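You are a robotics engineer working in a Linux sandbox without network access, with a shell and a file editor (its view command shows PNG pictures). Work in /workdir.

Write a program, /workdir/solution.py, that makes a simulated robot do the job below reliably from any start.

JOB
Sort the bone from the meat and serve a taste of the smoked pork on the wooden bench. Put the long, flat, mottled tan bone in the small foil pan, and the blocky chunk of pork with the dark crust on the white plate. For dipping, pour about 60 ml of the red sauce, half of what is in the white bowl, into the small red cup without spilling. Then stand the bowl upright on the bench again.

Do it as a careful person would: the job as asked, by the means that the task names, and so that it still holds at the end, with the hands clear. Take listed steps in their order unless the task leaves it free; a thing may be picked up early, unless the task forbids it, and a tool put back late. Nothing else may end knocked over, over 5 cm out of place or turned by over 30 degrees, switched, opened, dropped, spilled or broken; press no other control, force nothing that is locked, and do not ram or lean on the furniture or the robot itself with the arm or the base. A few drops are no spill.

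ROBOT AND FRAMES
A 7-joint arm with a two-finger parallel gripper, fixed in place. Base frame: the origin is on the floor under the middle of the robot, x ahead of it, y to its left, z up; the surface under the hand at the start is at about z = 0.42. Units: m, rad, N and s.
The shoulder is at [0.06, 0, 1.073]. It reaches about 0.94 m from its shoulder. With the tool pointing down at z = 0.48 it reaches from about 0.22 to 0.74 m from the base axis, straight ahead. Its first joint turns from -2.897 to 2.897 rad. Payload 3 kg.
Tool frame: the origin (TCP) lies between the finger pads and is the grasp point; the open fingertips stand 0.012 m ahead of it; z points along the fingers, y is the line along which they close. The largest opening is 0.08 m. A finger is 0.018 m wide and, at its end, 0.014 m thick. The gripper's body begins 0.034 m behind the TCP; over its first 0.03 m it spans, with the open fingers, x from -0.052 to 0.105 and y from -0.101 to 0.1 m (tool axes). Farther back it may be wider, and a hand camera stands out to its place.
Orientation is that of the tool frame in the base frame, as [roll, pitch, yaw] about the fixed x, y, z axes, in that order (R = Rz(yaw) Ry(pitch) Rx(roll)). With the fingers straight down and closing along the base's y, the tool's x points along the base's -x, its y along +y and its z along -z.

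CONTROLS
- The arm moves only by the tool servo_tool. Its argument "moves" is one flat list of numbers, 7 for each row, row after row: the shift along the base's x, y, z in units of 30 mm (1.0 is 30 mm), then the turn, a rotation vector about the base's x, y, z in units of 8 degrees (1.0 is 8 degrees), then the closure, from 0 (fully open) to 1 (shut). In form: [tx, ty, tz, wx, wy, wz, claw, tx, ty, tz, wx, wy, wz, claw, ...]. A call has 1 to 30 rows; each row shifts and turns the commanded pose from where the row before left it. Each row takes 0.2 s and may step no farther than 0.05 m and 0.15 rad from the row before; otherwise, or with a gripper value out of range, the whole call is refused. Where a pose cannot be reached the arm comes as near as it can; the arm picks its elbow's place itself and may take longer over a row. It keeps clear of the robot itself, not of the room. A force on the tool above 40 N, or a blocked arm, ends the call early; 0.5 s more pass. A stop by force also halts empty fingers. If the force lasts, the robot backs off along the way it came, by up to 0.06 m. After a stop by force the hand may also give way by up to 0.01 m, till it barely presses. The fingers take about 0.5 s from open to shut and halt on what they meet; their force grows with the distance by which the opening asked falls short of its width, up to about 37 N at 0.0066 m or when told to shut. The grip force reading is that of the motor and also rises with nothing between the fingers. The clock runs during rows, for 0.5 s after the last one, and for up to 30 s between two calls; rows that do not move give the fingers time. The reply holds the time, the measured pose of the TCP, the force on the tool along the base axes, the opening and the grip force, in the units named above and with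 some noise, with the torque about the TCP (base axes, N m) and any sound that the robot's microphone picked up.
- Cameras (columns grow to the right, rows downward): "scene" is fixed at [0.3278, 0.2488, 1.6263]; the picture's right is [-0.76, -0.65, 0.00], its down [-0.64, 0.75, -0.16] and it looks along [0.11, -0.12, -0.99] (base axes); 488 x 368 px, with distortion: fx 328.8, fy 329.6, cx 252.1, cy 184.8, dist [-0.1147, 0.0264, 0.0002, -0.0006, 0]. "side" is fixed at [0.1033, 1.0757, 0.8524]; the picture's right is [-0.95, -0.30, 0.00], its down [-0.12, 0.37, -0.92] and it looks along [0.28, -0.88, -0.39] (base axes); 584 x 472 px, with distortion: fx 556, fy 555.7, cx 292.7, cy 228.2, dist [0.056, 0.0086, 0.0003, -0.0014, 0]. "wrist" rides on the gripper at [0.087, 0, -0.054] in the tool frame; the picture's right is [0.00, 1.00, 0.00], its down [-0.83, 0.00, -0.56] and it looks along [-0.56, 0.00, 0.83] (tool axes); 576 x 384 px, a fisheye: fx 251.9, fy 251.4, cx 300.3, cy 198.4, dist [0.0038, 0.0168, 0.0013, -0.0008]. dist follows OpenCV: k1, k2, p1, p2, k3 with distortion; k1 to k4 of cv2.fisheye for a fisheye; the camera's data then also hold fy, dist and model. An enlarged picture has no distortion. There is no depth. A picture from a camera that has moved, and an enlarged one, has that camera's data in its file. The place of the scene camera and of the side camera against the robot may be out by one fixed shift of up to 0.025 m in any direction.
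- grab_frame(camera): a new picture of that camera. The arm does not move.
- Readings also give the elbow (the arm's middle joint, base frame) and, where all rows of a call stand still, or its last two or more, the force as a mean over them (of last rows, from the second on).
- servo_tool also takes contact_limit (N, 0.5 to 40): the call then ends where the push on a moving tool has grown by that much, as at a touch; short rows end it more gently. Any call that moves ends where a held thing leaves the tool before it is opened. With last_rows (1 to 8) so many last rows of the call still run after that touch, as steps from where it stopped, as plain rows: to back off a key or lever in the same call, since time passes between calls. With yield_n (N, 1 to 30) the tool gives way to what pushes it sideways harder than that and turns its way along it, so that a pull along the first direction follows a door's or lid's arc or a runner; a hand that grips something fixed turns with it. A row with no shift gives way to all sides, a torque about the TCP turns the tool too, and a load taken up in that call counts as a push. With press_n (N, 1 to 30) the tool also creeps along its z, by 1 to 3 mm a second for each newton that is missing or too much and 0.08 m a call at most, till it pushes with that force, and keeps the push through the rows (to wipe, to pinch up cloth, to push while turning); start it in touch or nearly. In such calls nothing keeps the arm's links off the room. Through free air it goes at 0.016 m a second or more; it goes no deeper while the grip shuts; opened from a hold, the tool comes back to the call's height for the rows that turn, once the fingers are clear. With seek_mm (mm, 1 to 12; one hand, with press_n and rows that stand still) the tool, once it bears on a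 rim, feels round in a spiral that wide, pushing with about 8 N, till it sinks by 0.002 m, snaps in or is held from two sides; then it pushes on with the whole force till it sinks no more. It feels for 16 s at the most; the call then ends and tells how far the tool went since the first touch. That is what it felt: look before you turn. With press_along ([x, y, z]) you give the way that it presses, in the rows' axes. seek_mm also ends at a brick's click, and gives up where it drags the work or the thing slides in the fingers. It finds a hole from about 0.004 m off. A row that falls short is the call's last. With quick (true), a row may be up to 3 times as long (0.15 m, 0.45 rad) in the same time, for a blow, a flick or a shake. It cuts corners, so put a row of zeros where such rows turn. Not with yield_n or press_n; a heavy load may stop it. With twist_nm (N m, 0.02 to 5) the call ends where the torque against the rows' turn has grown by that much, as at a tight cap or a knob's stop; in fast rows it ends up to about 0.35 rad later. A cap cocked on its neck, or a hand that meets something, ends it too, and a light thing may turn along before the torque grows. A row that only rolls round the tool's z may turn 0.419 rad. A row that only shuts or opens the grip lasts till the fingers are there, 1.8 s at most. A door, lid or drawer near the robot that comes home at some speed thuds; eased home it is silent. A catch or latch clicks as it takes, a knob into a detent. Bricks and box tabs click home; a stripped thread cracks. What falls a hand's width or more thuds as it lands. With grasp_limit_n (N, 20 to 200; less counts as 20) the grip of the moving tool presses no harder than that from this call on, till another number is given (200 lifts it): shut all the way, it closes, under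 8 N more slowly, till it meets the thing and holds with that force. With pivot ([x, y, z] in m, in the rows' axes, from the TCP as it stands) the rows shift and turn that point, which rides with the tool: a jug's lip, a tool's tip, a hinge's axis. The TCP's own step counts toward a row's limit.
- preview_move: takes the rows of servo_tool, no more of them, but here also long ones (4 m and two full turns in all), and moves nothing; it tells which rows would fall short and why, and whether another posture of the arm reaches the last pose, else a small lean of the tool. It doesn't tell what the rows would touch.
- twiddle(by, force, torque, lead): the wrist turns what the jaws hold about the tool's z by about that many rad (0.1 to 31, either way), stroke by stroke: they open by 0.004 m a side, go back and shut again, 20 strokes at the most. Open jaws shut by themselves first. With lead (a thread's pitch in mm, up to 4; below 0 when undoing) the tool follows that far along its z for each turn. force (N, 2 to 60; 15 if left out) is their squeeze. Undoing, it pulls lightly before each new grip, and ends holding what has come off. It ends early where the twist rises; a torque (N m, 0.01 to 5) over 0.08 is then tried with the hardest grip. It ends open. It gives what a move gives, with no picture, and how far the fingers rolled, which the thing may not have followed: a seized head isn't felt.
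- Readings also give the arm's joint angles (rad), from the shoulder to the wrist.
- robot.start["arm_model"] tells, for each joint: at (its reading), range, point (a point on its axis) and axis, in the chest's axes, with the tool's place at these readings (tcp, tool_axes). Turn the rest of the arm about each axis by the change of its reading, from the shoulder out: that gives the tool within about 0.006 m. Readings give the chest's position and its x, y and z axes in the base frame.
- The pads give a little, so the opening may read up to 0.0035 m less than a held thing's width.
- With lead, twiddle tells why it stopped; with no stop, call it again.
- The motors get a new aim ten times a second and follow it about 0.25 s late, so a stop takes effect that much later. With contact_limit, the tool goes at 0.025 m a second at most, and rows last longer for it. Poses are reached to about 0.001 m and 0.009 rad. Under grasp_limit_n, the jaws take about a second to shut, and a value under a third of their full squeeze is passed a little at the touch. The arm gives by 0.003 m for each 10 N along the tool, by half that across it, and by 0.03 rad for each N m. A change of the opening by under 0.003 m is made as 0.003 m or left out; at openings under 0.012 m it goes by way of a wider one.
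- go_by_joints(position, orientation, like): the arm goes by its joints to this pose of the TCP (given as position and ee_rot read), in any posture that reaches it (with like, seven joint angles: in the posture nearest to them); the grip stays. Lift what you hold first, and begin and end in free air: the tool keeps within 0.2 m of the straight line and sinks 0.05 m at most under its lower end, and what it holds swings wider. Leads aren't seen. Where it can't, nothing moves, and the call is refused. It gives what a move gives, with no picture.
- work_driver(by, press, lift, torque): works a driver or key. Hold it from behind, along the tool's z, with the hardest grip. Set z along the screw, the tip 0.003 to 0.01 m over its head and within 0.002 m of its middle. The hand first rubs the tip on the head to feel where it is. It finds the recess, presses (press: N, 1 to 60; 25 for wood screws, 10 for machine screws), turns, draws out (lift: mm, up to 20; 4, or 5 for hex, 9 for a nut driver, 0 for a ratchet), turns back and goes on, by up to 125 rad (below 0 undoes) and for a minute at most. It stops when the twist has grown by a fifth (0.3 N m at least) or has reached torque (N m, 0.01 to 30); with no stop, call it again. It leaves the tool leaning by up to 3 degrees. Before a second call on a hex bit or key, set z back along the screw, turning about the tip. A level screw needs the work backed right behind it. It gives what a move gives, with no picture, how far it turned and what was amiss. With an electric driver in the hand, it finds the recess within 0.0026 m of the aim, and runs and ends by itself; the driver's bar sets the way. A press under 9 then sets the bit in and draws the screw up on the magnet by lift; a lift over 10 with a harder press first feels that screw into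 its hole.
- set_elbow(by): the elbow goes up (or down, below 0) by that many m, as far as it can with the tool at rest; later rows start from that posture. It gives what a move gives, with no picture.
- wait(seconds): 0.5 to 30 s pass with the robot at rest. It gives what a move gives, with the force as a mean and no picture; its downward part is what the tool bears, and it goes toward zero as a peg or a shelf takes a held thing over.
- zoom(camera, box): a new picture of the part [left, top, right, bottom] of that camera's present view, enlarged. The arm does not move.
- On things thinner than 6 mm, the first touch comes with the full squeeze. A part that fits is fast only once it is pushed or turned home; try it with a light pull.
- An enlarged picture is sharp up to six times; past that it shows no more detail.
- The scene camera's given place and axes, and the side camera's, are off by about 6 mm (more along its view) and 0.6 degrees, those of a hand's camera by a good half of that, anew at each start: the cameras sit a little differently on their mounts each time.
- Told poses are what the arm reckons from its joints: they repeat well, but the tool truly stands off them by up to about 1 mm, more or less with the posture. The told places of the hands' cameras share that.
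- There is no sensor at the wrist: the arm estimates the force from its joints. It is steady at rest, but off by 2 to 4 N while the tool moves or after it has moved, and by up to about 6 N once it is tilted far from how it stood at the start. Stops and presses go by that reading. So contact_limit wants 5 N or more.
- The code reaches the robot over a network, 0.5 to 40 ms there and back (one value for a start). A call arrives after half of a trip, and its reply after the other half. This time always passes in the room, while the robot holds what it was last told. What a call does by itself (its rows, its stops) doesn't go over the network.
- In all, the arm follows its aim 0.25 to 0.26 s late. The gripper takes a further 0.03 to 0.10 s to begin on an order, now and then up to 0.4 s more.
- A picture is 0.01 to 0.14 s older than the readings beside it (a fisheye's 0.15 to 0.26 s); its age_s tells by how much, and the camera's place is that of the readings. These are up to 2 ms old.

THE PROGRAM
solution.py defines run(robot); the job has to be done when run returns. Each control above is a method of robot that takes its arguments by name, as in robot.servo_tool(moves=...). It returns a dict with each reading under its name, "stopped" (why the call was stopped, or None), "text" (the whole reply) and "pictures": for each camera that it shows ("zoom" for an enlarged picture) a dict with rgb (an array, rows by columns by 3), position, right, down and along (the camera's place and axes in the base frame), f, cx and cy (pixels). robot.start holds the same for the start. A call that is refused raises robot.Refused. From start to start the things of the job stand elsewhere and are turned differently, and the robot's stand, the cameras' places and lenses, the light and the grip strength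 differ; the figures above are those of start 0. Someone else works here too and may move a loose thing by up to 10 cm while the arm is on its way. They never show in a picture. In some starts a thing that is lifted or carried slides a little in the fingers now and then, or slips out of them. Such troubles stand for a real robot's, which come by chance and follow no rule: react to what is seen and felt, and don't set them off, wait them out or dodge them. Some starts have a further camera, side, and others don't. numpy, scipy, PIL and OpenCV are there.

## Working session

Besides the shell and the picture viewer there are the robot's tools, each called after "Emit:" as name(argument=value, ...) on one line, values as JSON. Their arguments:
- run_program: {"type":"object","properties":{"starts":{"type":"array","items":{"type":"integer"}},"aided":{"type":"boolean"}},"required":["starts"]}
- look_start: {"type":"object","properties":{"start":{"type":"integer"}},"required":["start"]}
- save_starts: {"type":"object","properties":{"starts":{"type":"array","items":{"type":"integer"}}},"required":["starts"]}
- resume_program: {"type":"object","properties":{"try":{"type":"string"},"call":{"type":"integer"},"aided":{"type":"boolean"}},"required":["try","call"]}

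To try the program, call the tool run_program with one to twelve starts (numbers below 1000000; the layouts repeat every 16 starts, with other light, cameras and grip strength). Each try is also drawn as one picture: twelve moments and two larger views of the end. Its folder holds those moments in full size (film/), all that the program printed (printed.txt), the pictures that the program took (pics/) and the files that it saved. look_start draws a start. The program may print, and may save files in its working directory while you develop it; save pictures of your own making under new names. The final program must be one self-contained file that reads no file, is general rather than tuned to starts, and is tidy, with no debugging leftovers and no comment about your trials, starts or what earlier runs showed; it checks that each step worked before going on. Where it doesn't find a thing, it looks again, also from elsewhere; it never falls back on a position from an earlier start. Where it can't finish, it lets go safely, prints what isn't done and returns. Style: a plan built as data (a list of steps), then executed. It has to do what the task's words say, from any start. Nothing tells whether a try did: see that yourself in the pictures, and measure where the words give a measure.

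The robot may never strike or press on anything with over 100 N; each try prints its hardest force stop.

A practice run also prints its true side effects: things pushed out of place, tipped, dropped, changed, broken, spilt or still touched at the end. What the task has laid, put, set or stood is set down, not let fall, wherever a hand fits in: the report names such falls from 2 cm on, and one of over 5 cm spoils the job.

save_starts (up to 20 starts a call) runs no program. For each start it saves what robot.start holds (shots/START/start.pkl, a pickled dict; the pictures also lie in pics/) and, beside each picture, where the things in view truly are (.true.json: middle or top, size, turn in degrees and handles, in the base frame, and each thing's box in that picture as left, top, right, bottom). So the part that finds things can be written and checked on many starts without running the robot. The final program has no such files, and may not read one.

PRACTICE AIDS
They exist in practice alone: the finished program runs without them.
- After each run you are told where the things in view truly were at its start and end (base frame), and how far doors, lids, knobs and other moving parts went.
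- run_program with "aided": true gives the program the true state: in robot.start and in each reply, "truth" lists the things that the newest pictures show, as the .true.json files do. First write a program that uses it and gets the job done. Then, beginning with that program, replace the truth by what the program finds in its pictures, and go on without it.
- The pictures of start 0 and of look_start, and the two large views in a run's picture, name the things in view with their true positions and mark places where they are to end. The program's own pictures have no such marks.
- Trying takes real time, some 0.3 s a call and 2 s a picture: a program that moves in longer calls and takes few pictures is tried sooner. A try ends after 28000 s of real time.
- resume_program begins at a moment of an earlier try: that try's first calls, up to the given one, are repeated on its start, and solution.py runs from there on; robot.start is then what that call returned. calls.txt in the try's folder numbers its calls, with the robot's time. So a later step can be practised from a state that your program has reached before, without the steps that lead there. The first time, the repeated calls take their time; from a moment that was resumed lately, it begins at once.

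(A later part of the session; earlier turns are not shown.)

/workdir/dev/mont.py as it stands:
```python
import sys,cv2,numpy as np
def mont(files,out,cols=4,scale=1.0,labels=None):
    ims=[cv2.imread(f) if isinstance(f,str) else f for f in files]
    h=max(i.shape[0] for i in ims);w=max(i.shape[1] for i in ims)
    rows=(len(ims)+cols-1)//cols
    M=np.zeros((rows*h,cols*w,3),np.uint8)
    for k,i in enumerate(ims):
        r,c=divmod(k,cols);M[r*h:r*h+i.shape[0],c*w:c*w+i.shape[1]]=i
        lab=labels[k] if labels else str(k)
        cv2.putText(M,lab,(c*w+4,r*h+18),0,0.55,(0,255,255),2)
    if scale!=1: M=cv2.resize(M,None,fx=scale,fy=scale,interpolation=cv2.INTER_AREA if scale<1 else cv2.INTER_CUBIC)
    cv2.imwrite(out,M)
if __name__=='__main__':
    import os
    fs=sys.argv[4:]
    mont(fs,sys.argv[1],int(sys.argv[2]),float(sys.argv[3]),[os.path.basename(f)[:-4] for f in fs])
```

```bash
cd /workdir && cat src/c_arm.py src/d_planning.py
```

```text
# ---------------------------------------------------------------- the arm

def between(start, goal, step, turn):
    """Poses that ease from one to the other, turning about the vertical and keeping away from the robot's column."""
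    swing = heading_of(goal) - heading_of(start)
    lean = (frame(0, -swing).R * goal.R * start.R.inv()).as_rotvec()
    nearest = min(extent(start.p), extent(goal.p), 0.36)

    def pose(share):
        p = start.p + share * (goal.p - start.p)
        return Pose(polar(azimuth(p), max(extent(p), nearest), p[2]),
                    frame(0, share * swing).R * Rotation.from_rotvec(share * lean) * start.R)

    pace = 20 * np.linalg.norm(np.diff([pose(s).p for s in np.linspace(0, 1, 21)], axis=0), axis=1).max()
    count = int(np.ceil(1.5 * max(pace / step, np.hypot(swing, np.linalg.norm(lean)) / turn) + 1e-6))
    return [pose(s * s * (3 - 2 * s)) for s in np.linspace(0, 1, count + 1)[1:]]


class Arm:
    def __init__(self, robot):
        self.robot, self.state, self.claw = robot, robot.start, 0.0
        self.pace = BRISK

    @property
    def pose(self):
        return Pose(np.array(self.state["position"]), Rotation.from_euler("xyz", self.state["ee_rot"]))

    @property
    def gap(self):
        return self.state["finger_gap"]

    def rows(self, poses):
        rows = []
        for last, pose in zip([self.pose] + poses, poses):
            rows += [*((pose.p - last.p) / 0.03), *((pose.R * last.R.inv()).as_rotvec() / np.radians(8)), self.claw]
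        return [float(value) for value in rows]

    def reaches(self, poses):
        path = [p for a, b in zip([self.pose] + poses, poses) for p in between(a, b, 0.45, 1.4)]
        path = path if len(path) <= 30 else poses
        try:
            return "would fall short" not in self.robot.preview_move(moves=self.rows(path))
        except self.robot.Refused:
            return False

    def follow(self, poses, **options):
        """Runs through the poses and tells whether that was stopped."""
        for first in range(0, len(poses), 30):
            part = poses[first:first + 30]
            self.state = self.robot.servo_tool(moves=self.rows(part), **options)
            if self.state["stopped"]:
                return True
            if np.linalg.norm(self.pose.p - part[-1].p) > 0.012 or (self.pose.R * part[-1].R.inv()).magnitude() > 0.08:
                raise Trouble("the arm fell short of a pose")
        return False

    def move(self, *goals):
        path = [p for a, b in zip((self.pose,) + goals, goals) for p in between(a, b, *self.pace)]
        if self.follow(path + path[-1:]):
            raise Trouble("a move was stopped")

    def touch(self, goal, force):
        """Feels its way straight to the goal and tells whether it met something."""
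        start = self.pose
        count = int(min(np.linalg.norm(goal.p - start.p) / 0.004 + 2, 30))
        turn = (goal.R * start.R.inv()).as_rotvec()
        return self.follow([Pose(start.p + s * (goal.p - start.p), Rotation.from_rotvec(s * turn) * start.R)
                            for s in np.linspace(0, 1, count + 1)[1:]], contact_limit=force)

    def fingers(self, opening, rows=3):
        """Takes the fingers to an opening over a number of rows, and lets them settle."""
        claws = np.linspace(1 - min(self.gap, OPEN) / OPEN, 1 - np.clip(opening, 0, OPEN) / OPEN, rows + 1)[1:]
        self.claw = float(claws[-1])
        self.state = self.robot.servo_tool(moves=[v for c in [*claws, self.claw] for v in [0.0] * 6 + [float(c)]])

    def rest(self, seconds):
        self.state = self.robot.wait(seconds=seconds)


# ---------------------------------------------------------------- choosing poses

def slack(pose):
    """Roughly the reach that is left at a low pose, where the shoulder's joint limit holds the elbow up."""
    elbow = SHOULDER + 0.299 * toward(azimuth(pose.p)) - 0.131 * UP
    along = pose.R.apply(UP)
    arm = elbow - pose.p + 0.207 * along
    height = (arm * along).sum(-1)
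    return 0.388 - np.hypot(height, np.sqrt((arm * arm).sum(-1) - height ** 2) - 0.088)


def strain(pose):
    """A cost for a wrist that is turned far round or drawn close to the column."""
    twist = np.abs(heading_of(pose) - azimuth(pose.p))
    return 0.002 * twist + 0.1 * np.maximum(twist - 1.75, 0) + 0.2 * np.maximum(0.29 - extent(pose.p), 0)


def hand_points(opening):
    """Points on the underside of the fingers, the hand's body and its camera."""
    slabs = [([-0.03, -0.101], [0.03, 0.101], -0.034), ([-0.052, -0.025], [0.105, 0.025], -0.034)]
    slabs += [(low[:2], high[:2], high[2]) for low, high in hand_boxes(opening)[1:]]
    return np.array([(x, y, z) for low, high, z in slabs
                     for x, y in product(*(np.linspace(a, b, int((b - a) / 0.022) + 2) for a, b in zip(low, high)))])


def thing_points(name):
    """Points on the underside of a thing, in its own frame."""
    if name == "bowl":
        return np.concatenate([circle(Rim(z * UP, UP), r, np.linspace(0, 2 * np.pi, 24, endpoint=False))
                               for z, r in zip(*BOWL_OUTSIDE)])
    along = np.linspace(-1, 1, 5) * (0.064 if name == "bone" else 0.025)
    return np.array([(u, side * (bone_width(u) / 2 - 0.003 if name == "bone" else 0.025), 0.0)
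                     for u in along for side in (-1, 1)])


def crowding(things, points):
    """A cost that grows as the points come near the things; it is prohibitive where they meet."""
    cost = 0.0
    for margin, price in ((0.0, 1.0), (0.004, 0.03), (0.008, 0.015), (0.012, 0.008), (0.018, 0.004), (0.026, 0.002)):
        top = surface(things, points, margin)
        cost = cost + price * ((top > BENCH) & (points[..., 2] < top + 0.001 + 0.3 * margin)).any(-1)
    return cost


def lift_needed(things, points, margin):
    return (surface(things, points, margin) - points[..., 2]).max(-1)


def ranked(poses, cost):
    """The cheapest of the poses, best first."""
    return [(k, Pose(poses.p[k], poses.R[int(k)])) for k in np.argsort(cost)[:20] if cost[k] < 0.5]


def options(*choices):
    return np.array(list(product(*choices))).T


def hover(pose, lowest):
    """The pose, raised until the point that hangs the given way under the TCP clears everything."""
    return raised(pose, max(OVERHEAD + lowest, pose.p[2] + 0.03))


def food_grasps(thing, others, dish, now):
    """Ways to take the bone across its width or the pork by two faces, as (pose, opening), best first."""
    if thing.name == "bone":
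        turn, along, roll, pitch = options((0, np.pi), np.arange(-0.02, 0.041, 0.01), (-0.07, 0, 0.07), (-0.15, 0, 0.15))
        depth, opening = 0.0155 + 0.042 * np.abs(roll) + 0.009 * np.abs(pitch), 0.066
        cost = 0.15 * np.abs(along - 0.01)
    else:
        turn, depth, roll, pitch = options(np.arange(4) * np.pi / 2, (0.03, 0.037), (-0.1, 0, 0.1), (-0.24, -0.12, 0, 0.12, 0.24))
        along, opening, cost = 0 * turn, OPEN, 0.5 * (depth - 0.03)
    p = at(thing.xy, thing.base) + along[:, None] * toward(thing.yaw) + depth[:, None] * UP
    poses = Pose(p, pointing_down(thing.yaw + turn) * Rotation.from_rotvec(np.stack([roll, pitch, 0 * roll], 1)))
    cost = cost + crowding(others, carried(poses, hand_points(opening))) + strain(poses)
    cost += 0.08 * np.abs(roll) + 0.03 * np.abs(pitch) + 3 * np.maximum(0.003 - slack(poses), 0)
    cost += 0.001 * np.abs(heading_of(poses) - heading_of(now))
    if thing.name == "bone" and extent(dish.xy) > 0.6:  # a bone that juts ahead of the fingers reaches farther
        cost += 0.3 * np.maximum(0.025 + along * np.cos(turn), 0)
    return [(pose, opening) for _, pose in ranked(poses, cost)]


def placings(load, dish, others, now):
    """Poses in which the held thing lies in the dish, or hangs as little over it as the arm can reach, best first."""
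    shifts = np.arange(-0.04, 0.041, 0.01)
    turn, x, y, lean = options(np.radians(np.arange(-100, 101, 10 if load.name == "bone" else 25)), shifts, shifts,
                               (0, 0.08, 0.16) if load.name == "bone" else (0, 0.05))
    outward = azimuth(dish.xy)
    yaw = outward + turn - heading_of(inverse(load.grip))
    lying = frame(at(dish.xy, BENCH) + np.stack([x, y, 0 * x], 1), yaw)
    lying = Pose(lying.p, tipped(outward, -lean) * lying.R)
    poses, body = compose(lying, inverse(load.grip)), carried(lying, thing_points(load.name))
    hand = carried(poses, hand_points(load.gap + RELEASE))
    rests = lift_needed([dish], body, 0.0)
    lift = np.max([rests, lift_needed([dish] + others, hand, 0.005) + 0.003, -slack(poses) / 0.72], 0)
    cost = lift + np.maximum(lift - rests - 0.012, 0) + 0.5 * lift_needed([dish], body, 0.005) + 0.08 * np.hypot(x, y)
    cost += 0.02 * lean + strain(poses) + 0.001 * np.abs(heading_of(poses) - heading_of(now))
    return [pose for _, pose in ranked(Pose(poses.p + lift[:, None] * UP, poses.R), cost)]


def bowl_grip(side):
    """The bowl's pose in the tool frame when its wall is pinched across from the pouring lip, which lies along its x."""
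    R = tipped(0.0, -BOWL_FLARE) * pointing_down(side * np.pi / 2)
    return inverse(Pose(np.array([0.0015 - RADIUS["bowl"], 0.0, HEIGHT["bowl"]]) + 0.016 * R.apply(UP), R))


def pouring(grip, cup, bearing, tilt, back=0.0):
    """The tool's pose for the bowl tilted toward the bearing, with its lip as low over the cup as it safely goes."""
    R = tipped(bearing, tilt) * frame(0, bearing).R
    lip = at(cup.xy, cup.base + HEIGHT["cup"]) - 0.012 * toward(bearing)
    bowl = Pose(lip - R.apply([RADIUS["bowl"], 0.0, HEIGHT["bowl"]]), R)
    lift = lift_needed([cup], carried(bowl, thing_points("bowl")), 0.008) + 0.008
    return compose(Pose(bowl.p + lift * UP - back * toward(bearing), R), inverse(grip))


def bearings(grip, place):
    """Bearings of the bowl's lip for which the hand faces away from the robot, as near to that as may be first."""
    return azimuth(place) - heading_of(inverse(grip)) + np.radians([0, 20, -20, 40, -40, 60, -60, 80, -80, 100, -100])


def pour_ways(grip, cup, others):
    """Bearings to pour along, as (cost, bearing), best first."""
    ways = []
    for bearing in bearings(grip, cup.xy):
        poses = [pouring(grip, cup, bearing, np.radians(tilt), back) for tilt, back in ((25, PEEK), (35, 0), (50, 0))]
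        points = np.concatenate([carried(compose(pose, grip), thing_points("bowl")) for pose in poses])
        ways.append((crowding(others, points) + max(strain(pose) for pose in poses), bearing))
    return sorted(way for way in ways if way[0] < 0.5)


def bowl_grasps(bowl, cup, others, now):
    """Poses in which to pinch the bowl's wall, best first."""
    found = []
    for grip in (bowl_grip(1), bowl_grip(-1)):
        ways = pour_ways(grip, cup, others)
        for bearing in bearings(grip, bowl.xy) if ways else ():
            pose = compose(frame(at(bowl.xy, bowl.base), bearing), inverse(grip))
            cost = crowding(others + [cup], carried(pose, hand_points(PINCH))) + strain(pose) + ways[0][0]
            found.append((cost + 0.001 * abs(heading_of(pose) - heading_of(now)), pose, grip))
    return [entry[1:] for entry in sorted(found, key=lambda entry: entry[0]) if entry[0] < 0.5]
```

```bash
cd /workdir && cat src/e_steps.py; cat dev/build.sh dev/tail.py dev/exp_replay.py
```

```text
# ---------------------------------------------------------------- looking

class Job:
    """What the robot knows of the bench, and what it holds."""

    def __init__(self, robot):
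        self.robot, self.arm = robot, Arm(robot)
        self.things, self.load = {}, None
        self.white, self.mount = bench_colour([robot.start["pictures"]["wrist"]]), np.zeros(3)
        self.fill = None  # ml in the bowl at first
        self.tilted, self.served = 0.0, 0.0  # the bowl's greatest tilt so far, and the ml in the cup

    def others(self, *names):
        """The things on the bench but for those named and the one that is held."""
        held = self.load.name if self.load else None
        return [thing for name, thing in self.things.items() if name not in names and name != held]

    def held_rim(self):
        bowl = compose(self.arm.pose, self.load.grip)
        return Rim(bowl.p + bowl.R.apply(HEIGHT["bowl"] * UP), bowl.R.apply(UP))

    def view(self, picture):
        boxes, bowl = list(hand_boxes(self.arm.gap)), None
        if self.load and self.load.name == "bowl":
            bowl = self.held_rim()
        elif self.load:
            points = thing_points(self.load.name)
            points = carried(self.load.grip, np.concatenate([points, points + HEIGHT[self.load.name] * UP]))
            boxes.append((points.min(0) - 0.003, points.max(0) + 0.003))
        return View(picture, self.white, self.mount, self.arm.pose, boxes, bowl)

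    def glance(self):
        return self.view(self.robot.grab_frame(camera="wrist")["pictures"]["wrist"])

    def close_up(self, view, name):
        """An enlarged picture of a vessel, from where the view was taken."""
        ring = circle(rim_of(self.things[name]), RADIUS[name] + 0.02, np.linspace(0, 2 * np.pi, 24))
        column, row, _ = view.project(ring)
        rows, columns = view.data["rgb"].shape[:2]
        box = np.clip([column.min(), row.min(), column.max(), row.max()], 0, [columns, rows] * 2)
        return self.view(self.robot.zoom(camera="wrist", box=[int(edge) for edge in box])["pictures"]["zoom"])

    def note(self, thing):
        """Takes a sighting if it is a sure one, and tells whether it was."""
        if thing.score < SURE[thing.name]:
            return False
        dishes = [dish for dish in self.others(thing.name) if dish.name in HOLLOW and thing.name in DISH]
        self.things[thing.name] = thing._replace(base=float(surface(dishes, at(thing.xy, BENCH), 0.0)))
        return True

    def spot(self, name, view, reach=0.12):
        known = self.things[name]
        return self.note(locate(name, [view], known.xy, (reach, reach), known.base))


def survey(job, *names):
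    """Searches the whole bench for the things, from ever more places."""
    missing, views = list(names or SURE), []
    job.arm.move(raised(job.arm.pose, max(job.arm.pose.p[2], 0.6)))
    for sweep in SWEEPS:
        for degrees, radius, z in sweep:
            job.arm.move(Pose(polar(np.radians(degrees), radius, z), pointing_down(np.radians(degrees))))
            views.append(job.glance())
        if not job.things:
            job.white = bench_colour([view.data for view in views])
        for view in views:
            view.white = job.white
        missing = [name for name in missing if not job.note(locate(name, views[-len(sweep):], (0.45, 0.0), (0.4, 0.7)))]
        if not missing:
            return
    raise Trouble("not found: " + ", ".join(missing))


def vantage(job, name, turn=0.0, z=0.61):
    """A pose from which the wrist camera has the thing in full view, and which keeps a held bowl upright."""
    place = job.things[name].xy
    R = pointing_down(azimuth(place) + turn)
    if job.load and job.load.name == "bowl":
        grip = inverse(job.load.grip)
        R = frame(0, azimuth(place) + turn - heading_of(grip)).R * grip.R
    return Pose(polar(azimuth(place), np.clip(extent(place), 0.33, 0.68), z), R)


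def look(job, name, turn=0.0):
    """Looks at a thing from above, following it if it has moved. Gives the view, or None if it isn't there."""
    for _ in range(3):
        before, now = job.things[name], job.arm.pose
        job.arm.move(raised(now, max(now.p[2], 0.56)), vantage(job, name, turn))
        view = job.glance()
        if not job.spot(name, view):
            break
        if np.linalg.norm(job.things[name].xy - before.xy) < 0.03:
            return view
    return None


def inspect(job, name):
    """Looks for a thing from several sides and, with an empty hand, all over the bench. Gives the view."""
    now = job.arm.pose
    first = np.clip(heading_of(now) - azimuth(now.p), -1.0, 1.0) if job.load else 0.0
    for turn in (first, first + 0.7, first - 0.7):
        if name not in job.things or turn < first and not job.load:
            survey(job, name)
        view = look(job, name, turn)
        if view:
            return view
    raise Trouble(f"the {name} is not to be seen")


def look_around(job, name, reach):
    """Looks at a thing and at all that stands within the reach of its middle."""
    inspect(job, name)
    neighbours = [thing.name for thing in job.others(name) if distance_from(thing, job.things[name].xy) < reach]
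    for neighbour in neighbours:
        look(job, neighbour)


def measure_rim(job, name, view):
    """A vessel's rim in an enlarged picture, with that picture; no rim where it doesn't fit well."""
    close = job.close_up(view, name)
    fit, rim = fit_rim(close, name, rim_of(job.things[name]), [0.003, 0.003, 0.005])
    return (rim if fit > 0.45 else None), close


def calibrate(job):
    """Finds how the wrist camera sits on its mount, from where the cup's rim appears as the hand turns."""
    for _ in range(2):
        inspect(job, "cup")
        equations, centres = [], []
        for turn, z in ((0.0, 0.61), (-0.9, 0.58), (0.9, 0.58)):
            job.arm.move(vantage(job, "cup", turn, z))
            view = job.glance()
            rim = measure_rim(job, "cup", view)[0] if job.spot("cup", view, 0.02) else None
            if rim is not None:
                equations.append(np.hstack([-view.axes, np.eye(3)[:, :2]]))
                centres.append(rim.centre - rim_of(job.things["cup"]).centre * UP)
        if len(centres) == 3:
            equations, centres = np.vstack(equations), np.concatenate(centres)
            solution = np.linalg.lstsq(equations, centres, rcond=None)[0]
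            if np.abs(equations @ solution - centres).max() < 0.003 and np.linalg.norm(solution[:3]) < 0.02:
                job.mount = solution[:3]
                return


def sauce_seen(job, name):
    """The ml in the bowl or the cup as it stands on the bench; None if no level shows from any side."""
    view = inspect(job, name)
    for turn in (0.9, -0.9, None):
        rim, close = measure_rim(job, name, view) if view else (None, None)
        ml = sauce_in(close, name, rim) if rim else None
        if ml is not None or turn is None:
            return ml
        view = look(job, name, turn)


def unmoved(before, after, tolerance):
    period = {"bone": 2 * np.pi, "pan": np.pi, "pork": np.pi / 2}.get(before.name, 1e-9)
    return np.linalg.norm(after.xy - before.xy) < tolerance and abs(wrap(after.yaw - before.yaw, period)) < 25 * tolerance


def approach(job, name, plan):
    """Goes to wait over a thing until two looks show it where it was planned for. The plan gives (way there, ...)."""
    for attempt in range(6):
        planned, chosen = job.things[name], plan()
        job.arm.move(*chosen[0])
        for reach in (0.12, 0.03):
            if not job.spot(name, job.glance(), reach):
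                inspect(job, name)
                break
            if not unmoved(planned, job.things[name], 0.004 + 0.001 * attempt):
                break
        else:
            return chosen[1:]
    raise Trouble(f"the {name} is not where it was at each look")


# ---------------------------------------------------------------- handling

def way_to(job, pose):
    """Up, across and down to a pose."""
    now = job.arm.pose
    return [raised(now, pose.p[2]), pose] if now.p[2] < pose.p[2] - 0.004 else [pose]


def first_in_reach(job, choices, what):
    """The first of the choices (way there, poses that follow, ...) that the arm can go through."""
    for way, after, *rest in choices:
        if job.arm.reaches(way + after):
            return (way, *after, *rest)
    raise Trouble(f"no way to {what} is clear and in reach")


def seize(job, name, grasp, widths):
    """Goes down to the grasp and shuts the fingers, if the thing is still there."""
    arm, start, planned = job.arm, job.arm.pose, job.things[name]
    try:
        if arm.touch(grasp, 8) and np.linalg.norm(arm.pose.p - grasp.p) > 0.004:
            raise Trouble(f"the hand met something on its way to the {name}")
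        if job.spot(name, job.glance(), 0.05) and not unmoved(planned, job.things[name], 0.012):
            raise Trouble(f"the {name} has moved")
        opening = arm.gap
        arm.fingers(0.0, 5)
        if not widths[0] < arm.gap < widths[1]:
            arm.fingers(opening)
            raise Trouble(f"the fingers did not close on the {name}")
    except Trouble:
        arm.move(start)
        raise


def still_held(job):
    if job.arm.gap < SHUT:
        name, job.load = job.load.name, None
        raise Trouble(f"the {name} slipped out of the fingers")


def pick_up(job, name):
    arm = job.arm
    look_around(job, name, 0.125)

    def plan():
        grasps = food_grasps(job.things[name], job.others(name), job.things[DISH[name]], arm.pose)
        return first_in_reach(job, ((way_to(job, hover(pose, FINGERTIP)), [pose], opening) for pose, opening in grasps),
                              f"take the {name}")

    grasp, opening = approach(job, name, plan)
    thing = job.things[name]
    arm.fingers(opening, 1)
    seize(job, name, grasp, (0.014, 0.066))
    grip = compose(inverse(arm.pose), frame(at(thing.xy, thing.base), thing.yaw))
    job.load = Load(name, Pose(grip.p * [1, 0, 1], grip.R), arm.pose, arm.gap)
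    arm.move(hover(arm.pose, grip.p[2]))
    still_held(job)


def release(job, opening):
    """Opens the fingers slowly and draws them back along their length."""
    job.arm.fingers(opening, 6)
    job.load, job.arm.pace = None, BRISK
    pose = job.arm.pose
    job.arm.move(backed(pose, 0.02), backed(pose, max(OVERHEAD + 0.02 - pose.p[2], 0.04)))


def lower(job, pose, beyond):
    """Lowers the load until it rests, a little beyond the pose if need be and possible. Gives the height left over."""
    deeper = raised(pose, pose.p[2] - beyond)
    job.arm.touch(deeper if job.arm.reaches([deeper]) else pose, 6)
    still_held(job)
    return job.arm.pose.p[2] - pose.p[2]


def put_down(job, name):
    arm, load, dish = job.arm, job.load, DISH[name]

    def plan():
        still_held(job)
        poses = placings(load, job.things[dish], job.others(dish), arm.pose)
        return first_in_reach(job, ((way_to(job, hover(pose, load.grip.p[2])), [pose]) for pose in poses),
                              f"put the {name} down")

    for _ in range(3):
        pose, = approach(job, dish, plan)
        above = arm.pose
        if lower(job, pose, 0.003) < 0.018:
            lying = compose(arm.pose, load.grip)
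            release(job, min(arm.gap + RELEASE, OPEN))
            job.note(job.things[name]._replace(xy=lying.p[:2]))
            return
        arm.move(above)
    raise Trouble(f"the {name} meets something on its way into the {dish}")


def lies_in_dish(job, name):
    dish = DISH[name]
    view = inspect(job, dish)
    if not job.spot(name, view):
        inspect(job, name)
    if distance_from(job.things[dish], job.things[name].xy) > -0.035:
        raise Trouble(f"the {name} lies beside the middle of the {dish}")


def feel_bowl(job):
    """Measures how the bowl sits in the fingers, and gives the view that was taken for it."""
    still_held(job)
    view, tool = job.glance(), job.arm.pose
    bare = View(view.data, job.white, job.mount, tool, hand_boxes(job.arm.gap))
    fit, rim = 0.0, job.held_rim()
    for width in (2.5, 5.0, 3.5):
        trial = fit_rim(bare, "bowl", rim, width * PLAY[0], width * PLAY[1], tool)
        if trial[0] > max(fit, 0.42):
            fit, rim = trial
    lip = rim.centre - tool.p
    lip -= (lip @ rim.axis) * rim.axis
    lip /= np.linalg.norm(lip)
    R = Rotation.from_matrix(np.stack([lip, np.cross(rim.axis, lip), rim.axis], 1))
    job.load = job.load._replace(grip=compose(inverse(tool), Pose(section(rim, "bowl", 0.0).centre, R)))
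    return job.view(view.data)


def upright(job, foot):
    """The tool's pose for the held bowl upright on a point, turned as it is now."""
    lip = compose(job.arm.pose, job.load.grip).R.apply([1.0, 0.0, 0.0])
    return compose(frame(foot, np.arctan2(lip[1], lip[0])), inverse(job.load.grip))


def take_bowl(job):
    arm = job.arm
    look_around(job, "cup", 0.17)
    if job.fill is None:
        job.fill = sauce_seen(job, "bowl") or 2 * MEASURE
    else:
        inspect(job, "bowl")
    arm.fingers(PINCH, 1)

    def plan():
        grasps = bowl_grasps(job.things["bowl"], job.things["cup"], job.others("bowl", "cup"), arm.pose)
        return first_in_reach(job, ((way_to(job, backed(pose, 0.052)), [pose], grip) for pose, grip in grasps), "take the bowl")

    grasp, grip = approach(job, "bowl", plan)
    seize(job, "bowl", grasp, (SHUT, 0.012))
    job.load, arm.pace = Load("bowl", grip, arm.pose, arm.gap), GENTLE
    foot = at(job.things["bowl"].xy, BENCH + 0.025)
    arm.move(upright(job, foot))
    feel_bowl(job)
    arm.move(upright(job, at(foot, OVERHEAD - 0.005)))


def kept(job):
    """The ml that the bowl should still hold, going by how far it has been tilted."""
    return min(job.fill, bowl_keeps(job.tilted))


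def lacking(job):
    """The ml still to be served of the measure asked for, which is to be half of the bowl."""
    return (MEASURE + job.fill / 2) / 2 - job.served


def read_cup(job):
    """Reads the cup's level, as far as that agrees with the bowl's tilt."""
    expected, seen = job.fill - kept(job), sauce_seen(job, "cup")
    job.served = expected if seen is None else float(np.clip(seen, expected - 25, expected + 25))


def tip(job, last):
    """Brings the bowl's lip over the cup, tilts the bowl to the given angle, lets it drain and tilts it back."""
    arm, brink = job.arm, tilt_keeping(kept(job))
    safe = tilt_keeping(job.fill) - np.radians(8)

    def pose(bearing, tilt, back=0.0):
        return pouring(job.load.grip, job.things["cup"], bearing, tilt, back)

    def choices():
        for _, bearing in pour_ways(job.load.grip, job.things["cup"], job.others("cup")):
            peek, grip = pose(bearing, safe, PEEK), job.load.grip
            over = compose(frame(at(compose(peek, grip).p, OVERHEAD - 0.005), bearing), inverse(grip))
            near = np.linalg.norm(arm.pose.p - peek.p) < 0.02
            way = [peek] if near else [level_overhead(job), over, peek]
            yield way, [pose(bearing, safe), pose(bearing, last + 0.05)], bearing

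    bearing = approach(job, "cup", lambda: first_in_reach(job, choices(), "pour"))[-1]
    try:
        feel_bowl(job)
        first = brink - TILT_STEP
        arm.move(pose(bearing, safe), pose(bearing, first))
        for tilt in np.append(np.linspace(first, last, int((last - first) / TILT_STEP) + 2)[1:], last):
            if fit_rim(feel_bowl(job), "cup", rim_of(job.things["cup"]), 0.003)[0] < 0.2:
                raise Trouble("the cup is no longer under the bowl's lip")
            job.tilted = max(job.tilted, tilt)
            if arm.follow(between(arm.pose, pose(bearing, tilt), 0.01, 0.014)):
                raise Trouble("the bowl met something as it was tilted")
        arm.rest(DRAIN)
    finally:
        if job.load:
            arm.follow(between(arm.pose, pose(bearing, safe), *GENTLE))
            arm.rest(1.0)
    arm.move(level_overhead(job))


def pour(job):
    """Pours in rounds, each for most of what the cup still lacks, and reads its level between them."""
    if job.tilted:
        read_cup(job)
    for _ in range(5):
        if lacking(job) < 4:
            return
        tip(job, tilt_keeping(kept(job) - min(lacking(job), 8 + 0.55 * lacking(job))))
        read_cup(job)
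    raise Trouble("too little sauce comes out")


def level_overhead(job):
    """The tool's pose for the held bowl upright and clear of everything, over where it is now."""
    foot = compose(job.arm.pose, job.load.grip).p
    return upright(job, at(foot, max(foot[2], OVERHEAD - 0.005)))


def stand_bowl(job):
    """Stands the bowl where it was taken from, or on the nearest free spot."""
    arm, home = job.arm, job.things["bowl"]
    arm.move(level_overhead(job))
    x, y = options(*[np.arange(-0.12, 0.121, 0.02)] * 2)
    feet = at(home.xy, BENCH) + np.stack([x, y, 0 * x], 1)
    cost = crowding(job.others(), feet[:, None] + thing_points("bowl")) + 0.5 * np.hypot(x, y)
    turn = heading_of(job.load.home) - heading_of(inverse(job.load.grip))
    for _ in range(4):
        foot = feet[np.argmin(cost)]
        cost += np.linalg.norm(feet - foot, axis=1) < 0.035
        arm.move(compose(frame(at(foot, OVERHEAD - 0.005), turn), inverse(job.load.grip)))
        feel_bowl(job)
        arm.move(upright(job, at(foot, OVERHEAD - 0.005)))
        if lower(job, upright(job, foot), 0.006) < 0.007:
            job.things["bowl"] = home._replace(xy=foot[:2])
            release(job, PINCH)
            return
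        arm.move(level_overhead(job))
    raise Trouble("the bowl finds no free spot")


def sauce_served(job):
    """Checks that the bowl stands upright on the bench and that the cup holds its measure."""
    if sauce_seen(job, "bowl") is None:
        raise Trouble("the bowl is not seen to stand with sauce in it")
    read_cup(job)
    print(f"About {job.served:.0f} ml of sauce are in the cup.")
    if lacking(job) > 10:
        raise Trouble("the cup holds too little")


def clear_away(job):
    pose = job.arm.pose
    job.arm.move(raised(pose, max(pose.p[2], 0.7)))


def let_go(job):
    """Sets down whatever is held, where it was taken from."""
    arm = job.arm
    try:
        arm.rest(0.5)
        if job.load:
            still_held(job)
            if job.load.name == "bowl":
                stand_bowl(job)
            else:
                arm.move(*way_to(job, hover(job.load.home, job.load.grip.p[2])))
                lower(job, job.load.home, 0.002)
                release(job, min(arm.gap + RELEASE, OPEN))
    except Trouble as trouble:
        print(f"While letting go: {trouble}.")
    if not job.load:
        arm.pace = BRISK


# ---------------------------------------------------------------- the plan

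PLAN = [
    ("find the things", [(survey,), (calibrate,)]),
    ("put the bone in the foil pan", [(pick_up, "bone"), (put_down, "bone"), (lies_in_dish, "bone")]),
    ("put the pork on the plate", [(pick_up, "pork"), (put_down, "pork"), (lies_in_dish, "pork")]),
    ("pour the sauce and stand the bowl", [(take_bowl,), (pour,), (stand_bowl,), (sauce_served,)]),
    ("take the hand clear", [(clear_away,)]),
]


def carry_out(job, title, actions):
    """Tries a step until its checks pass, letting go after each trouble, and tells whether they did."""
    for _ in range(TRIES):
        try:
            for action, *arguments in actions:
                action(job, *arguments)
            return True
        except (Trouble, job.robot.Refused) as trouble:
            print(f"Trying to {title}: {trouble}.")
            let_go(job)
    return False


def run(robot):
    job = Job(robot)
    undone = [title for title, actions in PLAN if not carry_out(job, title, actions)]
    print("Not done: " + "; ".join(undone) + "." if undone else "The job is done.")
#!/bin/bash
cd /workdir
python3 - "$@" <<'P'
import sys,glob
parts=[open(f).read().strip('\n') for f in sorted(glob.glob('src/*.py'))]
s='\n\n\n'.join(parts)+'\n'
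for extra in sys.argv[1:]: s+=open(f'dev/{extra}.py').read()
compile(s,'solution.py','exec'); open('solution.py','w').write(s); print(len(s.splitlines()),'lines')
P


# ======== development logging
import pickle as _pk, time as _tm, traceback as _tb
_LOG=[]; _TXT=[]; _T={}
_N={'bone':'shoulder bone','pan':'small foil water pan','pork':'piece of pork','bowl':'sauce bowl','cup':'ramekin','plate':'side plate'}
_J=[None]
def _say(*a): _TXT.append(f"{_J[0].arm.state['t'] if _J[0] else 0:6.1f} "+' '.join(str(x) for x in a))
class _R:
    def __init__(s,r): s.r=r; s.start=r.start; s.Refused=r.Refused; s.n=0
    def __getattr__(s,k):
        def f(**kw):
            o=getattr(s.r,k)(**kw); s.n+=1
            for t in o.get('truth',[]): _T[t['name']]=t
            if k=='servo_tool':
                _TXT.append(f"   #{s.n} t{o['t']:.1f} n{len(kw['moves'])//7} p{o['position']} e{o['ee_rot']} F{o['force']} gap{o['finger_gap']} {o['finger_force']} {(o['stopped'] or '')[:110]} {[ (q,o[q]) for q in o if 'reach' in q]}")
            if k=='preview_move' and 'would fall short' in o: _TXT.append('   preview: '+str(o['would fall short'])[:170])
            return o
        return f
_view=Job.view
def _v(self,picture):
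    v=_view(self,picture)
    if not _LOG or _LOG[-1]['view']['data'] is not picture:
        _LOG.append(dict(call=self.robot.n,t=self.arm.state['t'],view=dict(data=picture,white=v.white,mount=self.mount,tool=(v.tool.p,v.tool.R.as_quat()),boxes=v.boxes,bowl=None if v.bowl is None else tuple(v.bowl)),truth=dict(_T),step=_S[-1],things={k:tuple(t) for k,t in self.things.items()}))
    return v
Job.view=_v
_S=['']
_locate=locate
def locate(name,views,centre,reach,base=BENCH):
    th=_locate(name,views,centre,reach,base); t=_T.get(_N[name]); e=''
    if t:
        per={'bone':360,'pan':180,'pork':90}.get(name)
        e=f"err {np.linalg.norm(th.xy-t['centre'][:2])*1e3:.0f}"+(f"/{wrap(np.degrees(th.yaw)-t['yaw'],per):+.0f}" if per else '')
    _say(f"see[{len(_LOG)-1}] {name} r{reach[0]} {np.round(th.xy,3)} {np.degrees(th.yaw):.0f} s{th.score:.2f}{'' if th.score>=SURE[name] else ' LOW'} z{views[0].tool.p[2]:.3f} {e}")
    return th
_fit=fit_rim
def fit_rim(view,name,rim,*a):
    q,r=_fit(view,name,rim,*a); t=_T.get(_N[name])
    _say(f"rim[{len(_LOG)-1}] {name} {np.round(r.centre,4)} moved {np.round((r.centre-rim.centre)*1e3,1)} tilt {np.degrees(np.arccos(np.clip(r.axis[2],-1,1))):.1f} (was {np.degrees(np.arccos(np.clip(rim.axis[2],-1,1))):.1f}) q{q:.2f}",(t['centre'],t['tilt']) if t else '')
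    return q,r
_si=sauce_in
def sauce_in(*a):
    r=_si(*a); _say('sauce',a[1],r); return r
def _wrap(f):
    def g(job,*a):
        _J[0]=job; _S.append(f.__name__+str(a)); _say('==',f.__name__,a)
        try: return f(job,*a)
        except Trouble as e: _say('TROUBLE',e); raise
        finally:
            if f.__name__=='calibrate': _say('mount',np.round(job.mount*1e3,1))
    return g
PLAN=[(t,[(_wrap(a[0]),*a[1:]) for a in acts]) for t,acts in PLAN]
_run=run
def run(robot):
    for t in robot.start.get('truth',[]): _T[t['name']]=t
    try: _run(_R(robot))
    except Exception: print(_tb.format_exc()[-700:])
    finally:
        open('log.txt','w').write('\n'.join(_TXT)+'\n'); _pk.dump(_LOG,open('log.pkl','wb'))

def run(robot):
    arm=Arm(robot); arm.claw=1.0; arm.pace=GENTLE
    grip=Pose(np.array(GP),Rotation.from_quat(GQ))
    def rep(tag):
        o=robot.grab_frame(camera='wrist'); t=[t for t in o['truth'] if t['name']=='sauce bowl']
        if t: print(tag,arm.state['t'],np.round(arm.pose.R.inv().apply(t[0]['centre']-arm.pose.p)*1e3),t[0]['tilt'],arm.gap,arm.state['finger_force'])
    rep('start')
    foot=compose(arm.pose,grip).p; lip=compose(arm.pose,grip).R.apply([1.,0,0]); b=np.arctan2(lip[1],lip[0])
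    arm.pace=PACE; arm.move(compose(frame(at(foot,.497),b),inverse(grip))); rep('up')
    arm.rest(2); rep('rest')
GP=[0.0032730026281495017, -0.04926518960347094, 0.06184186762659555];GQ=[-0.7221125474812434, 0.674328503008617, -0.1134861266138682, -0.10466822758835512];B=-2.182129569481217
PACE=(0.0125,0.04)
```

```bash
cd /workdir && for r in 010_start36 011_start36 012_start36; do echo == $r; cat runs/$r/printed.txt | cut -c1-200 | head -30; done; grep -n "take_bowl" -A32 runs/009_start36/log.txt | cut -c1-220 | head -80
```

```text
== 010_start36
Traceback (most recent call last):
  File "solution.py", line 1187, in run
    rep('start')
    ~~~^^^^^^^^^
  File "solution.py", line 1186, in rep
    if t: print(tag,o['t'],np.round(arm.pose.R.inv().apply(t[0]['centre']-arm.pose.p)*1e3),t[0]['tilt'],arm.gap,arm.state['finger_force'])
                    ~^^^^^
KeyError: 't'
== 011_start36
start 214.1 [  3. -58.  35.] 5 0.0037 32.9
z0.445 216.0 [  3. -58.  35.] 1 0.0037 32.9
z0.453 217.4 [  3. -59.  34.] 1 0.0037 32.8
z0.461 218.9 [  2. -58.  35.] 1 0.0037 32.5
z0.469 220.3 [  1. -58.  44.] 1 0.004 33.3
z0.477 221.8 [  2. -58.  44.] 1 0.0037 33.4
z0.485 223.4 [  2. -58.  44.] 1 0.0037 32.8
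z0.493 224.7 [  1. -58.  44.] 1 0.0037 33.3
rest 227.3 [  1. -58.  44.] 1 0.0037 33.1
== 012_start36
start 214.1 [  3. -58.  35.] 5 0.0037 32.9
up 216.2 [  5. -57.  54.] 1 0.0037 32.9
rest 218.8 [  5. -57.  54.] 1 0.0037 32.8
126: 192.3 == take_bowl ()
127-   #121 t195.9 n11 p[0.3472, -0.3611, 0.6102] e[-3.138, -0.002, 2.241] F[-2.2, -1.9, -0.5] gap0.0662 0.1  []
128- 195.9 see[46] cup r0.12 [ 0.351 -0.358] 0 s0.94 z0.610 err 1
129-   #123 t198.7 n11 p[0.1591, -0.5187, 0.6106] e[3.137, -0.002, 1.756] F[-0.9, 0.3, -1.9] gap0.0662 0.1  []
130- 198.7 see[47] plate r0.12 [ 0.16  -0.519] 0 s0.78 z0.611 err 1
131-   #125 t202.8 n17 p[0.4345, -0.1738, 0.6092] e[-3.136, 0.002, 2.707] F[-1.3, -0.2, -2.8] gap0.0662 0.1  []
132- 202.8 see[48] bowl r0.12 [ 0.436 -0.175] 0 s0.72 z0.609 err 0
133-   #127 t203.9 n3 p[0.4369, -0.1749, 0.6105] e[3.14, -0.002, 2.705] F[-1.6, -0.8, -2.6] gap0.0662 0.0  []
134- 203.9 see[49] bowl r0.12 [ 0.436 -0.176] 0 s0.72 z0.611 err 1
135- 203.9 rim[50] bowl [ 0.4353 -0.1755  0.4812] moved [-0.7  0.5  0.2] tilt 0.0 (was 0.0) q0.89 ([0.436, -0.175, 0.451], 0)
136- 203.9 sauce bowl 113.42348352330083
137-   #130 t205.4 n2 p[0.4368, -0.175, 0.6104] e[3.14, -0.002, 2.705] F[-1.8, -0.6, -2.6] gap0.0403 0.0  []
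138-   #132 t207.3 n6 p[0.4705, -0.1016, 0.5158] e[-2.895, 0.003, 2.705] F[-0.2, -1.7, -1.3] gap0.0403 0.1  []
139- 207.3 see[51] bowl r0.12 [ 0.437 -0.177] 0 s0.70 z0.516 err 2
140- 207.3 see[52] bowl r0.03 [ 0.436 -0.178] 0 s0.69 z0.516 err 3
141-   #135 t210.8 n14 p[0.4645, -0.1126, 0.4653] e[-2.897, 0.003, 2.705] F[-0.9, -2.5, -2.6] gap0.0403 0.0  []
142- 210.8 see[53] bowl r0.05 [ 0.435 -0.177] 0 s0.29 z0.465 err 2
143-   #137 t213.0 n6 p[0.4644, -0.1142, 0.4671] e[-2.882, -0.002, 2.706] F[-1.3, -3.9, 0.4] gap0.0042 33.5  []
144-   #138 t214.1 n3 p[0.4648, -0.1124, 0.4889] e[-2.92, -0.002, 2.702] F[-1.9, 0.0, -5.9] gap0.0037 32.9  []
145- 214.1 rim[54] bowl [ 0.4321 -0.1709  0.5003] moved [-2.9  4.8 -2.5] tilt 5.3 (was 1.3) q0.69 ([0.435, -0.17, 0.468], 5)
146- 214.1 rim[54] bowl [ 0.4321 -0.171   0.5002] moved [-0.  -0.2 -0.2] tilt 5.2 (was 5.3) q0.71 ([0.435, -0.17, 0.468], 5)
147- 214.1 rim[54] bowl [ 0.4321 -0.171   0.5002] moved [-0.  0.  0.] tilt 5.2 (was 5.2) q0.71 ([0.435, -0.17, 0.468], 5)
148-   #140 t216.2 n5 p[0.4668, -0.1194, 0.5407] e[-2.831, -0.019, 2.705] F[0.3, -2.2, -5.6] gap0.0037 33.1  []
149- 216.2 == pour ()
150-   #142 t220.1 n16 p[0.4553, -0.209, 0.5504] e[3.021, 0.005, 2.603] F[-0.7, -1.6, -5.0] gap0.0037 32.7  []
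151- 220.1 see[55] cup r0.12 [ 0.349 -0.363] 0 s0.54 z0.550 err 6
152-   #145 t221.2 n2 p[0.4545, -0.2154, 0.5503] e[3.011, 0.005, 2.588] F[-0.5, -2.3, -5.4] gap0.0037 33.4  []
153- 221.2 see[56] cup r0.12 [ 0.348 -0.363] 0 s0.52 z0.550 err 6
154- 221.2 see[57] cup r0.03 [ 0.349 -0.362] 0 s0.52 z0.550 err 5
155- 221.2 rim[58] bowl [ 0.4168 -0.2688  0.5314] moved [ 1.3  1.  -6.3] tilt 25.2 (was 25.2) q0.78 ([0.425, -0.259, 0.502], 25)
156- 221.2 rim[58] bowl [ 0.4168 -0.2688  0.5313] moved [ 0.  -0.  -0.1] tilt 25.2 (was 25.2) q0.78 ([0.425, -0.259, 0.502], 25)
157- 221.2 rim[58] bowl [ 0.4168 -0.2688  0.5313] moved [ 0.  -0.  -0.1] tilt 25.2 (was 25.2) q0.78 ([0.425, -0.259, 0.502], 25)
158-   #149 t223.7 n6 p[0.4308, -0.2479, 0.5657] e[2.923, 0.01, 2.581] F[-2.1, -2.1, -6.3] gap0.0037 32.5  []
```

```bash
cd /workdir && cat dev/lg.py dev/grips.py dev/ev3.py dev/data.py; grep -n "TROUBLE\|==" runs/009_start33/log.txt | cut -c1-200
```

```text
import pickle,glob,sys,numpy as np,cv2
sys.path.insert(0,'/workdir/dev')
from mont import mont
exec('\n'.join(open(f).read() for f in sorted(glob.glob('/workdir/src/*.py'))))
N={'bone':'shoulder bone','pan':'small foil water pan','pork':'piece of pork','bowl':'sauce bowl','cup':'ramekin','plate':'side plate'}
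def load(run):
    L=pickle.load(open(glob.glob(f'/workdir/runs/{run}/log.pkl')[-1],'rb'))
    for e in L:
        v=e['view']; e['v']=View(v['data'],v['white'],v['mount'],Pose(v['tool'][0],Rotation.from_quat(v['tool'][1])),v['boxes'],None if v['bowl'] is None else Rim(*v['bowl']))
        e['things']={k:Thing(*t) for k,t in e['things'].items()}
    return L
def show(L,idx,out='/workdir/view/a.png',cols=3,scale=1):
    mont([L[i]['v'].data['rgb'][:,:,::-1].copy() for i in idx],out,cols,scale,[str(i) for i in idx])
if __name__=='__main__':
    L=load(sys.argv[1]); show(L,[int(x) for x in sys.argv[4:]],cols=int(sys.argv[2]),scale=float(sys.argv[3]))
import sys;sys.path.insert(0,'/workdir/dev')
from lg import *
for run in sys.argv[1:]:
    L=load(run); last=None
    for i,e in enumerate(L):
        v=e['v']
        if v.bowl is None: continue
        c=v.tool.R.inv().apply(v.bowl.centre-v.tool.p); a=v.tool.R.inv().apply(v.bowl.axis)
        s=f"c{np.round(c*1e3)} a{np.round(np.degrees(np.arcsin(a[:2])),1)}"
        if s!=last: print(run[-2:],i,f"t{e['t']:.0f}",s,'tilt %.0f'%np.degrees(np.arccos(min(v.bowl.axis[2],1))),e['truth'].get(N['bowl'],{}).get('tilt'))
        last=s
import sys,time;sys.path.insert(0,'dev')
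import data,numpy as np
exec(''.join(open(f'src/{f}.py').read() for f in('a_geometry','b_vision','c_arm','d_planning')))
N={'bone':'shoulder bone','pan':'small foil water pan','pork':'piece of pork','bowl':'sauce bowl','cup':'ramekin','plate':'side plate'}
d=np.degrees
for s in range(16,32):
    T=data.load(s)[3][2]; th={n:Thing(n,np.array(T[N[n]]['centre'][:2]),np.radians(T[N[n]]['yaw']),BENCH,1) for n in N}
    cl=[t for k,t in T.items() if 'claw' in k]
    o=[];t0=time.time()
    for n,dish in(('bone','pan'),('pork','plate')):
        oth=[t for k,t in th.items() if k!=n]; now=Pose(at(th[n].xy,.6),pointing_down(azimuth(th[n].xy)))
        g,op=food_grasps(th[n],oth,th[dish],now)[0]
        fr=frame(at(th[n].xy,BENCH),th[n].yaw); grip=compose(inverse(g),fr)
        hp=carried(g,hand_points(op)); cd=9
        if cl:
            c=cl[0]; y=np.radians(c['yaw']); q=hp[hp[:,2]<.453]-c['centre']; 
            if len(q): cd=np.hypot(np.maximum(abs(q@toward(y))-c['size'][0]/2,0),np.maximum(abs(q@toward(y+np.pi/2))-c['size'][1]/2,0)).min()
        L=Load(n,grip,fr,.04 if n=='bone' else .05)
        p=placings(L,th[dish],[t for t in oth if t.name!=dish],g)[0]
        w=compose(p,grip); b=carried(w,thing_points(n))
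        o.append(f"{n}: tw{d(heading_of(g)-azimuth(g.p)):4.0f} tilt{d(np.arccos(-g.R.apply(UP)[2])):3.0f} off{grip.p[0]*1e3:4.0f} crowd {crowding(oth,hp):.3f} claw{min(cd,.999)*1e3:4.0f} sl{slack(g)*1e3:4.0f} -> tw{d(heading_of(p)-azimuth(p.p)):4.0f} tilt{d(np.arccos(w.R.apply(UP)[2])):3.0f} off{np.linalg.norm(w.p[:2]-th[dish].xy)*1e3:3.0f} z{(w.p[2]-BENCH)*1e3:3.0f} drop{-lift_needed([th[dish]],b,0)*1e3:3.0f} |")
        del th[n]
    oth=[th['pan'],th['plate']]
    g,grip=bowl_grasps(th['bowl'],th['cup'],oth,Pose(at(th['bowl'].xy,.6),pointing_down(azimuth(th['bowl'].xy))))[0]
    w=pour_ways(grip,th['cup'],oth)[0]
    print(s,*o,f"bowl tw{d(heading_of(g)-azimuth(g.p)):4.0f} pour {w[0]:.3f} {d(wrap(w[1]-azimuth(th['cup'].xy))):4.0f} e{extent(th['cup'].xy):.2f} {time.time()-t0:.1f}s")
import pickle,glob,re
def sets():
    out={}
    for f in sorted(glob.glob('/workdir/runs/*/data.pkl')):
        out[int(re.search(r'start(\d+)',f).group(1))]=f
    return out
def load(s): return pickle.load(open(sets()[s],'rb'))
1:   0.0 == survey ()
12:   7.8 == calibrate ()
25:  35.2 == pick_up ('bone',)
38:  68.5 TROUBLE the bone slipped out of the fingers
39:  69.5 == pick_up ('bone',)
51:  90.9 TROUBLE the bone has moved
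52:  91.9 == pick_up ('bone',)
66: 115.2 TROUBLE the bone has moved
67: 116.2 == pick_up ('bone',)
81: 139.6 TROUBLE the bone has moved
82: 140.6 == pick_up ('bone',)
96: 163.9 TROUBLE the bone has moved
97: 164.9 == pick_up ('pork',)
113: 189.5 == put_down ('pork',)
122: 203.5 == lies_in_dish ('pork',)
126: 205.0 == take_bowl ()
147: 224.7 == pour ()
212: 311.4 TROUBLE the cup is not where it was at each look
222: 327.7 == take_bowl ()
241: 346.5 == pour ()
278: 389.6 == stand_bowl ()
288: 405.3 == sauce_served ()
297: 409.9 == clear_away ()
```

```bash
cd /workdir && sed -i 's/^PACE=.*/PACE=(0.006,0.02)/' dev/exp_replay.py && dev/build.sh exp_replay
```

```text
1192 lines
```

Emit:
resume_program(try="009_start36", call=138, aided=true)

```text
start 36: the program ran to its end; ended at 220 s after 5 calls; force stops 0; side effects: sauce bowl is still touched; something was spilt; picture: runs/013_start36/film.png
truly, at the start (base frame, m): shoulder bone middle [0.609, -0.038, 0.426], turned 41.0 degrees; small foil water pan middle [0.721, -0.17, 0.445], turned -135.0 degrees; piece of pork middle [0.545, -0.289, 0.447], turned -82.0 degrees; side plate middle [0.161, -0.519, 0.43], turned -63.0 degrees; sauce bowl middle [0.436, -0.175, 0.451], turned 55.0 degrees; ramekin middle [0.352, -0.358, 0.443], turned 47.0 degrees; right deck bench top [0.311, -0.452, 0.42], turned -135.0 degrees; meat claw middle [0.79, 0.083, 0.431], turned -135.0 degrees
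truly, at the end (base frame, m): shoulder bone middle [0.624, -0.022, 0.426], turned 28.0 degrees; small foil water pan middle [0.721, -0.17, 0.445], turned -135.0 degrees; piece of pork middle [0.161, -0.519, 0.453], turned -169.0 degrees; side plate middle [0.161, -0.519, 0.43], turned -63.0 degrees; sauce bowl middle [0.434, -0.17, 0.516], turned 53.0 degrees; ramekin middle [0.352, -0.358, 0.443], turned 47.0 degrees; right deck bench top [0.311, -0.452, 0.42], turned -135.0 degrees; meat claw middle [0.79, 0.083, 0.431], turned -135.0 degrees
start 214.1 [  3. -58.  35.] 5 0.0037 32.9
up 217.6 [  4. -58.  45.] 0 0.0037 32.9
rest 220.2 [  4. -58.  45.] 0 0.0037 32.8
```

```bash
cd /workdir && ls runs/013_start36 runs/013_start36/film runs/012_start36; cat runs/013_start36/calls.txt | tail -8 | cut -c1-400; cat runs/013_start36/printed.txt
```

```text
runs/012_start36:
calls.txt
film
film.png
pics
printed.txt
solution.py

runs/013_start36:
calls.txt
film
film.png
pics
printed.txt
solution.py

runs/013_start36/film:
00_213s.png
01_213s.png
02_213s.png
03_213s.png
04_213s.png
05_213s.png
06_220s.png
07_220s.png
08_220s.png
09_220s.png
10_220s.png
11_220s.png
136 210.8 s grab_frame
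137 213.0 s servo_tool
138 214.1 s servo_tool
139 214.1 s grab_frame
140 217.6 s servo_tool
141 217.7 s grab_frame
142 220.2 s wait
143 220.2 s grab_frame
start 214.1 [  3. -58.  35.] 5 0.0037 32.9
up 217.6 [  4. -58.  45.] 0 0.0037 32.9
rest 220.2 [  4. -58.  45.] 0 0.0037 32.8
```

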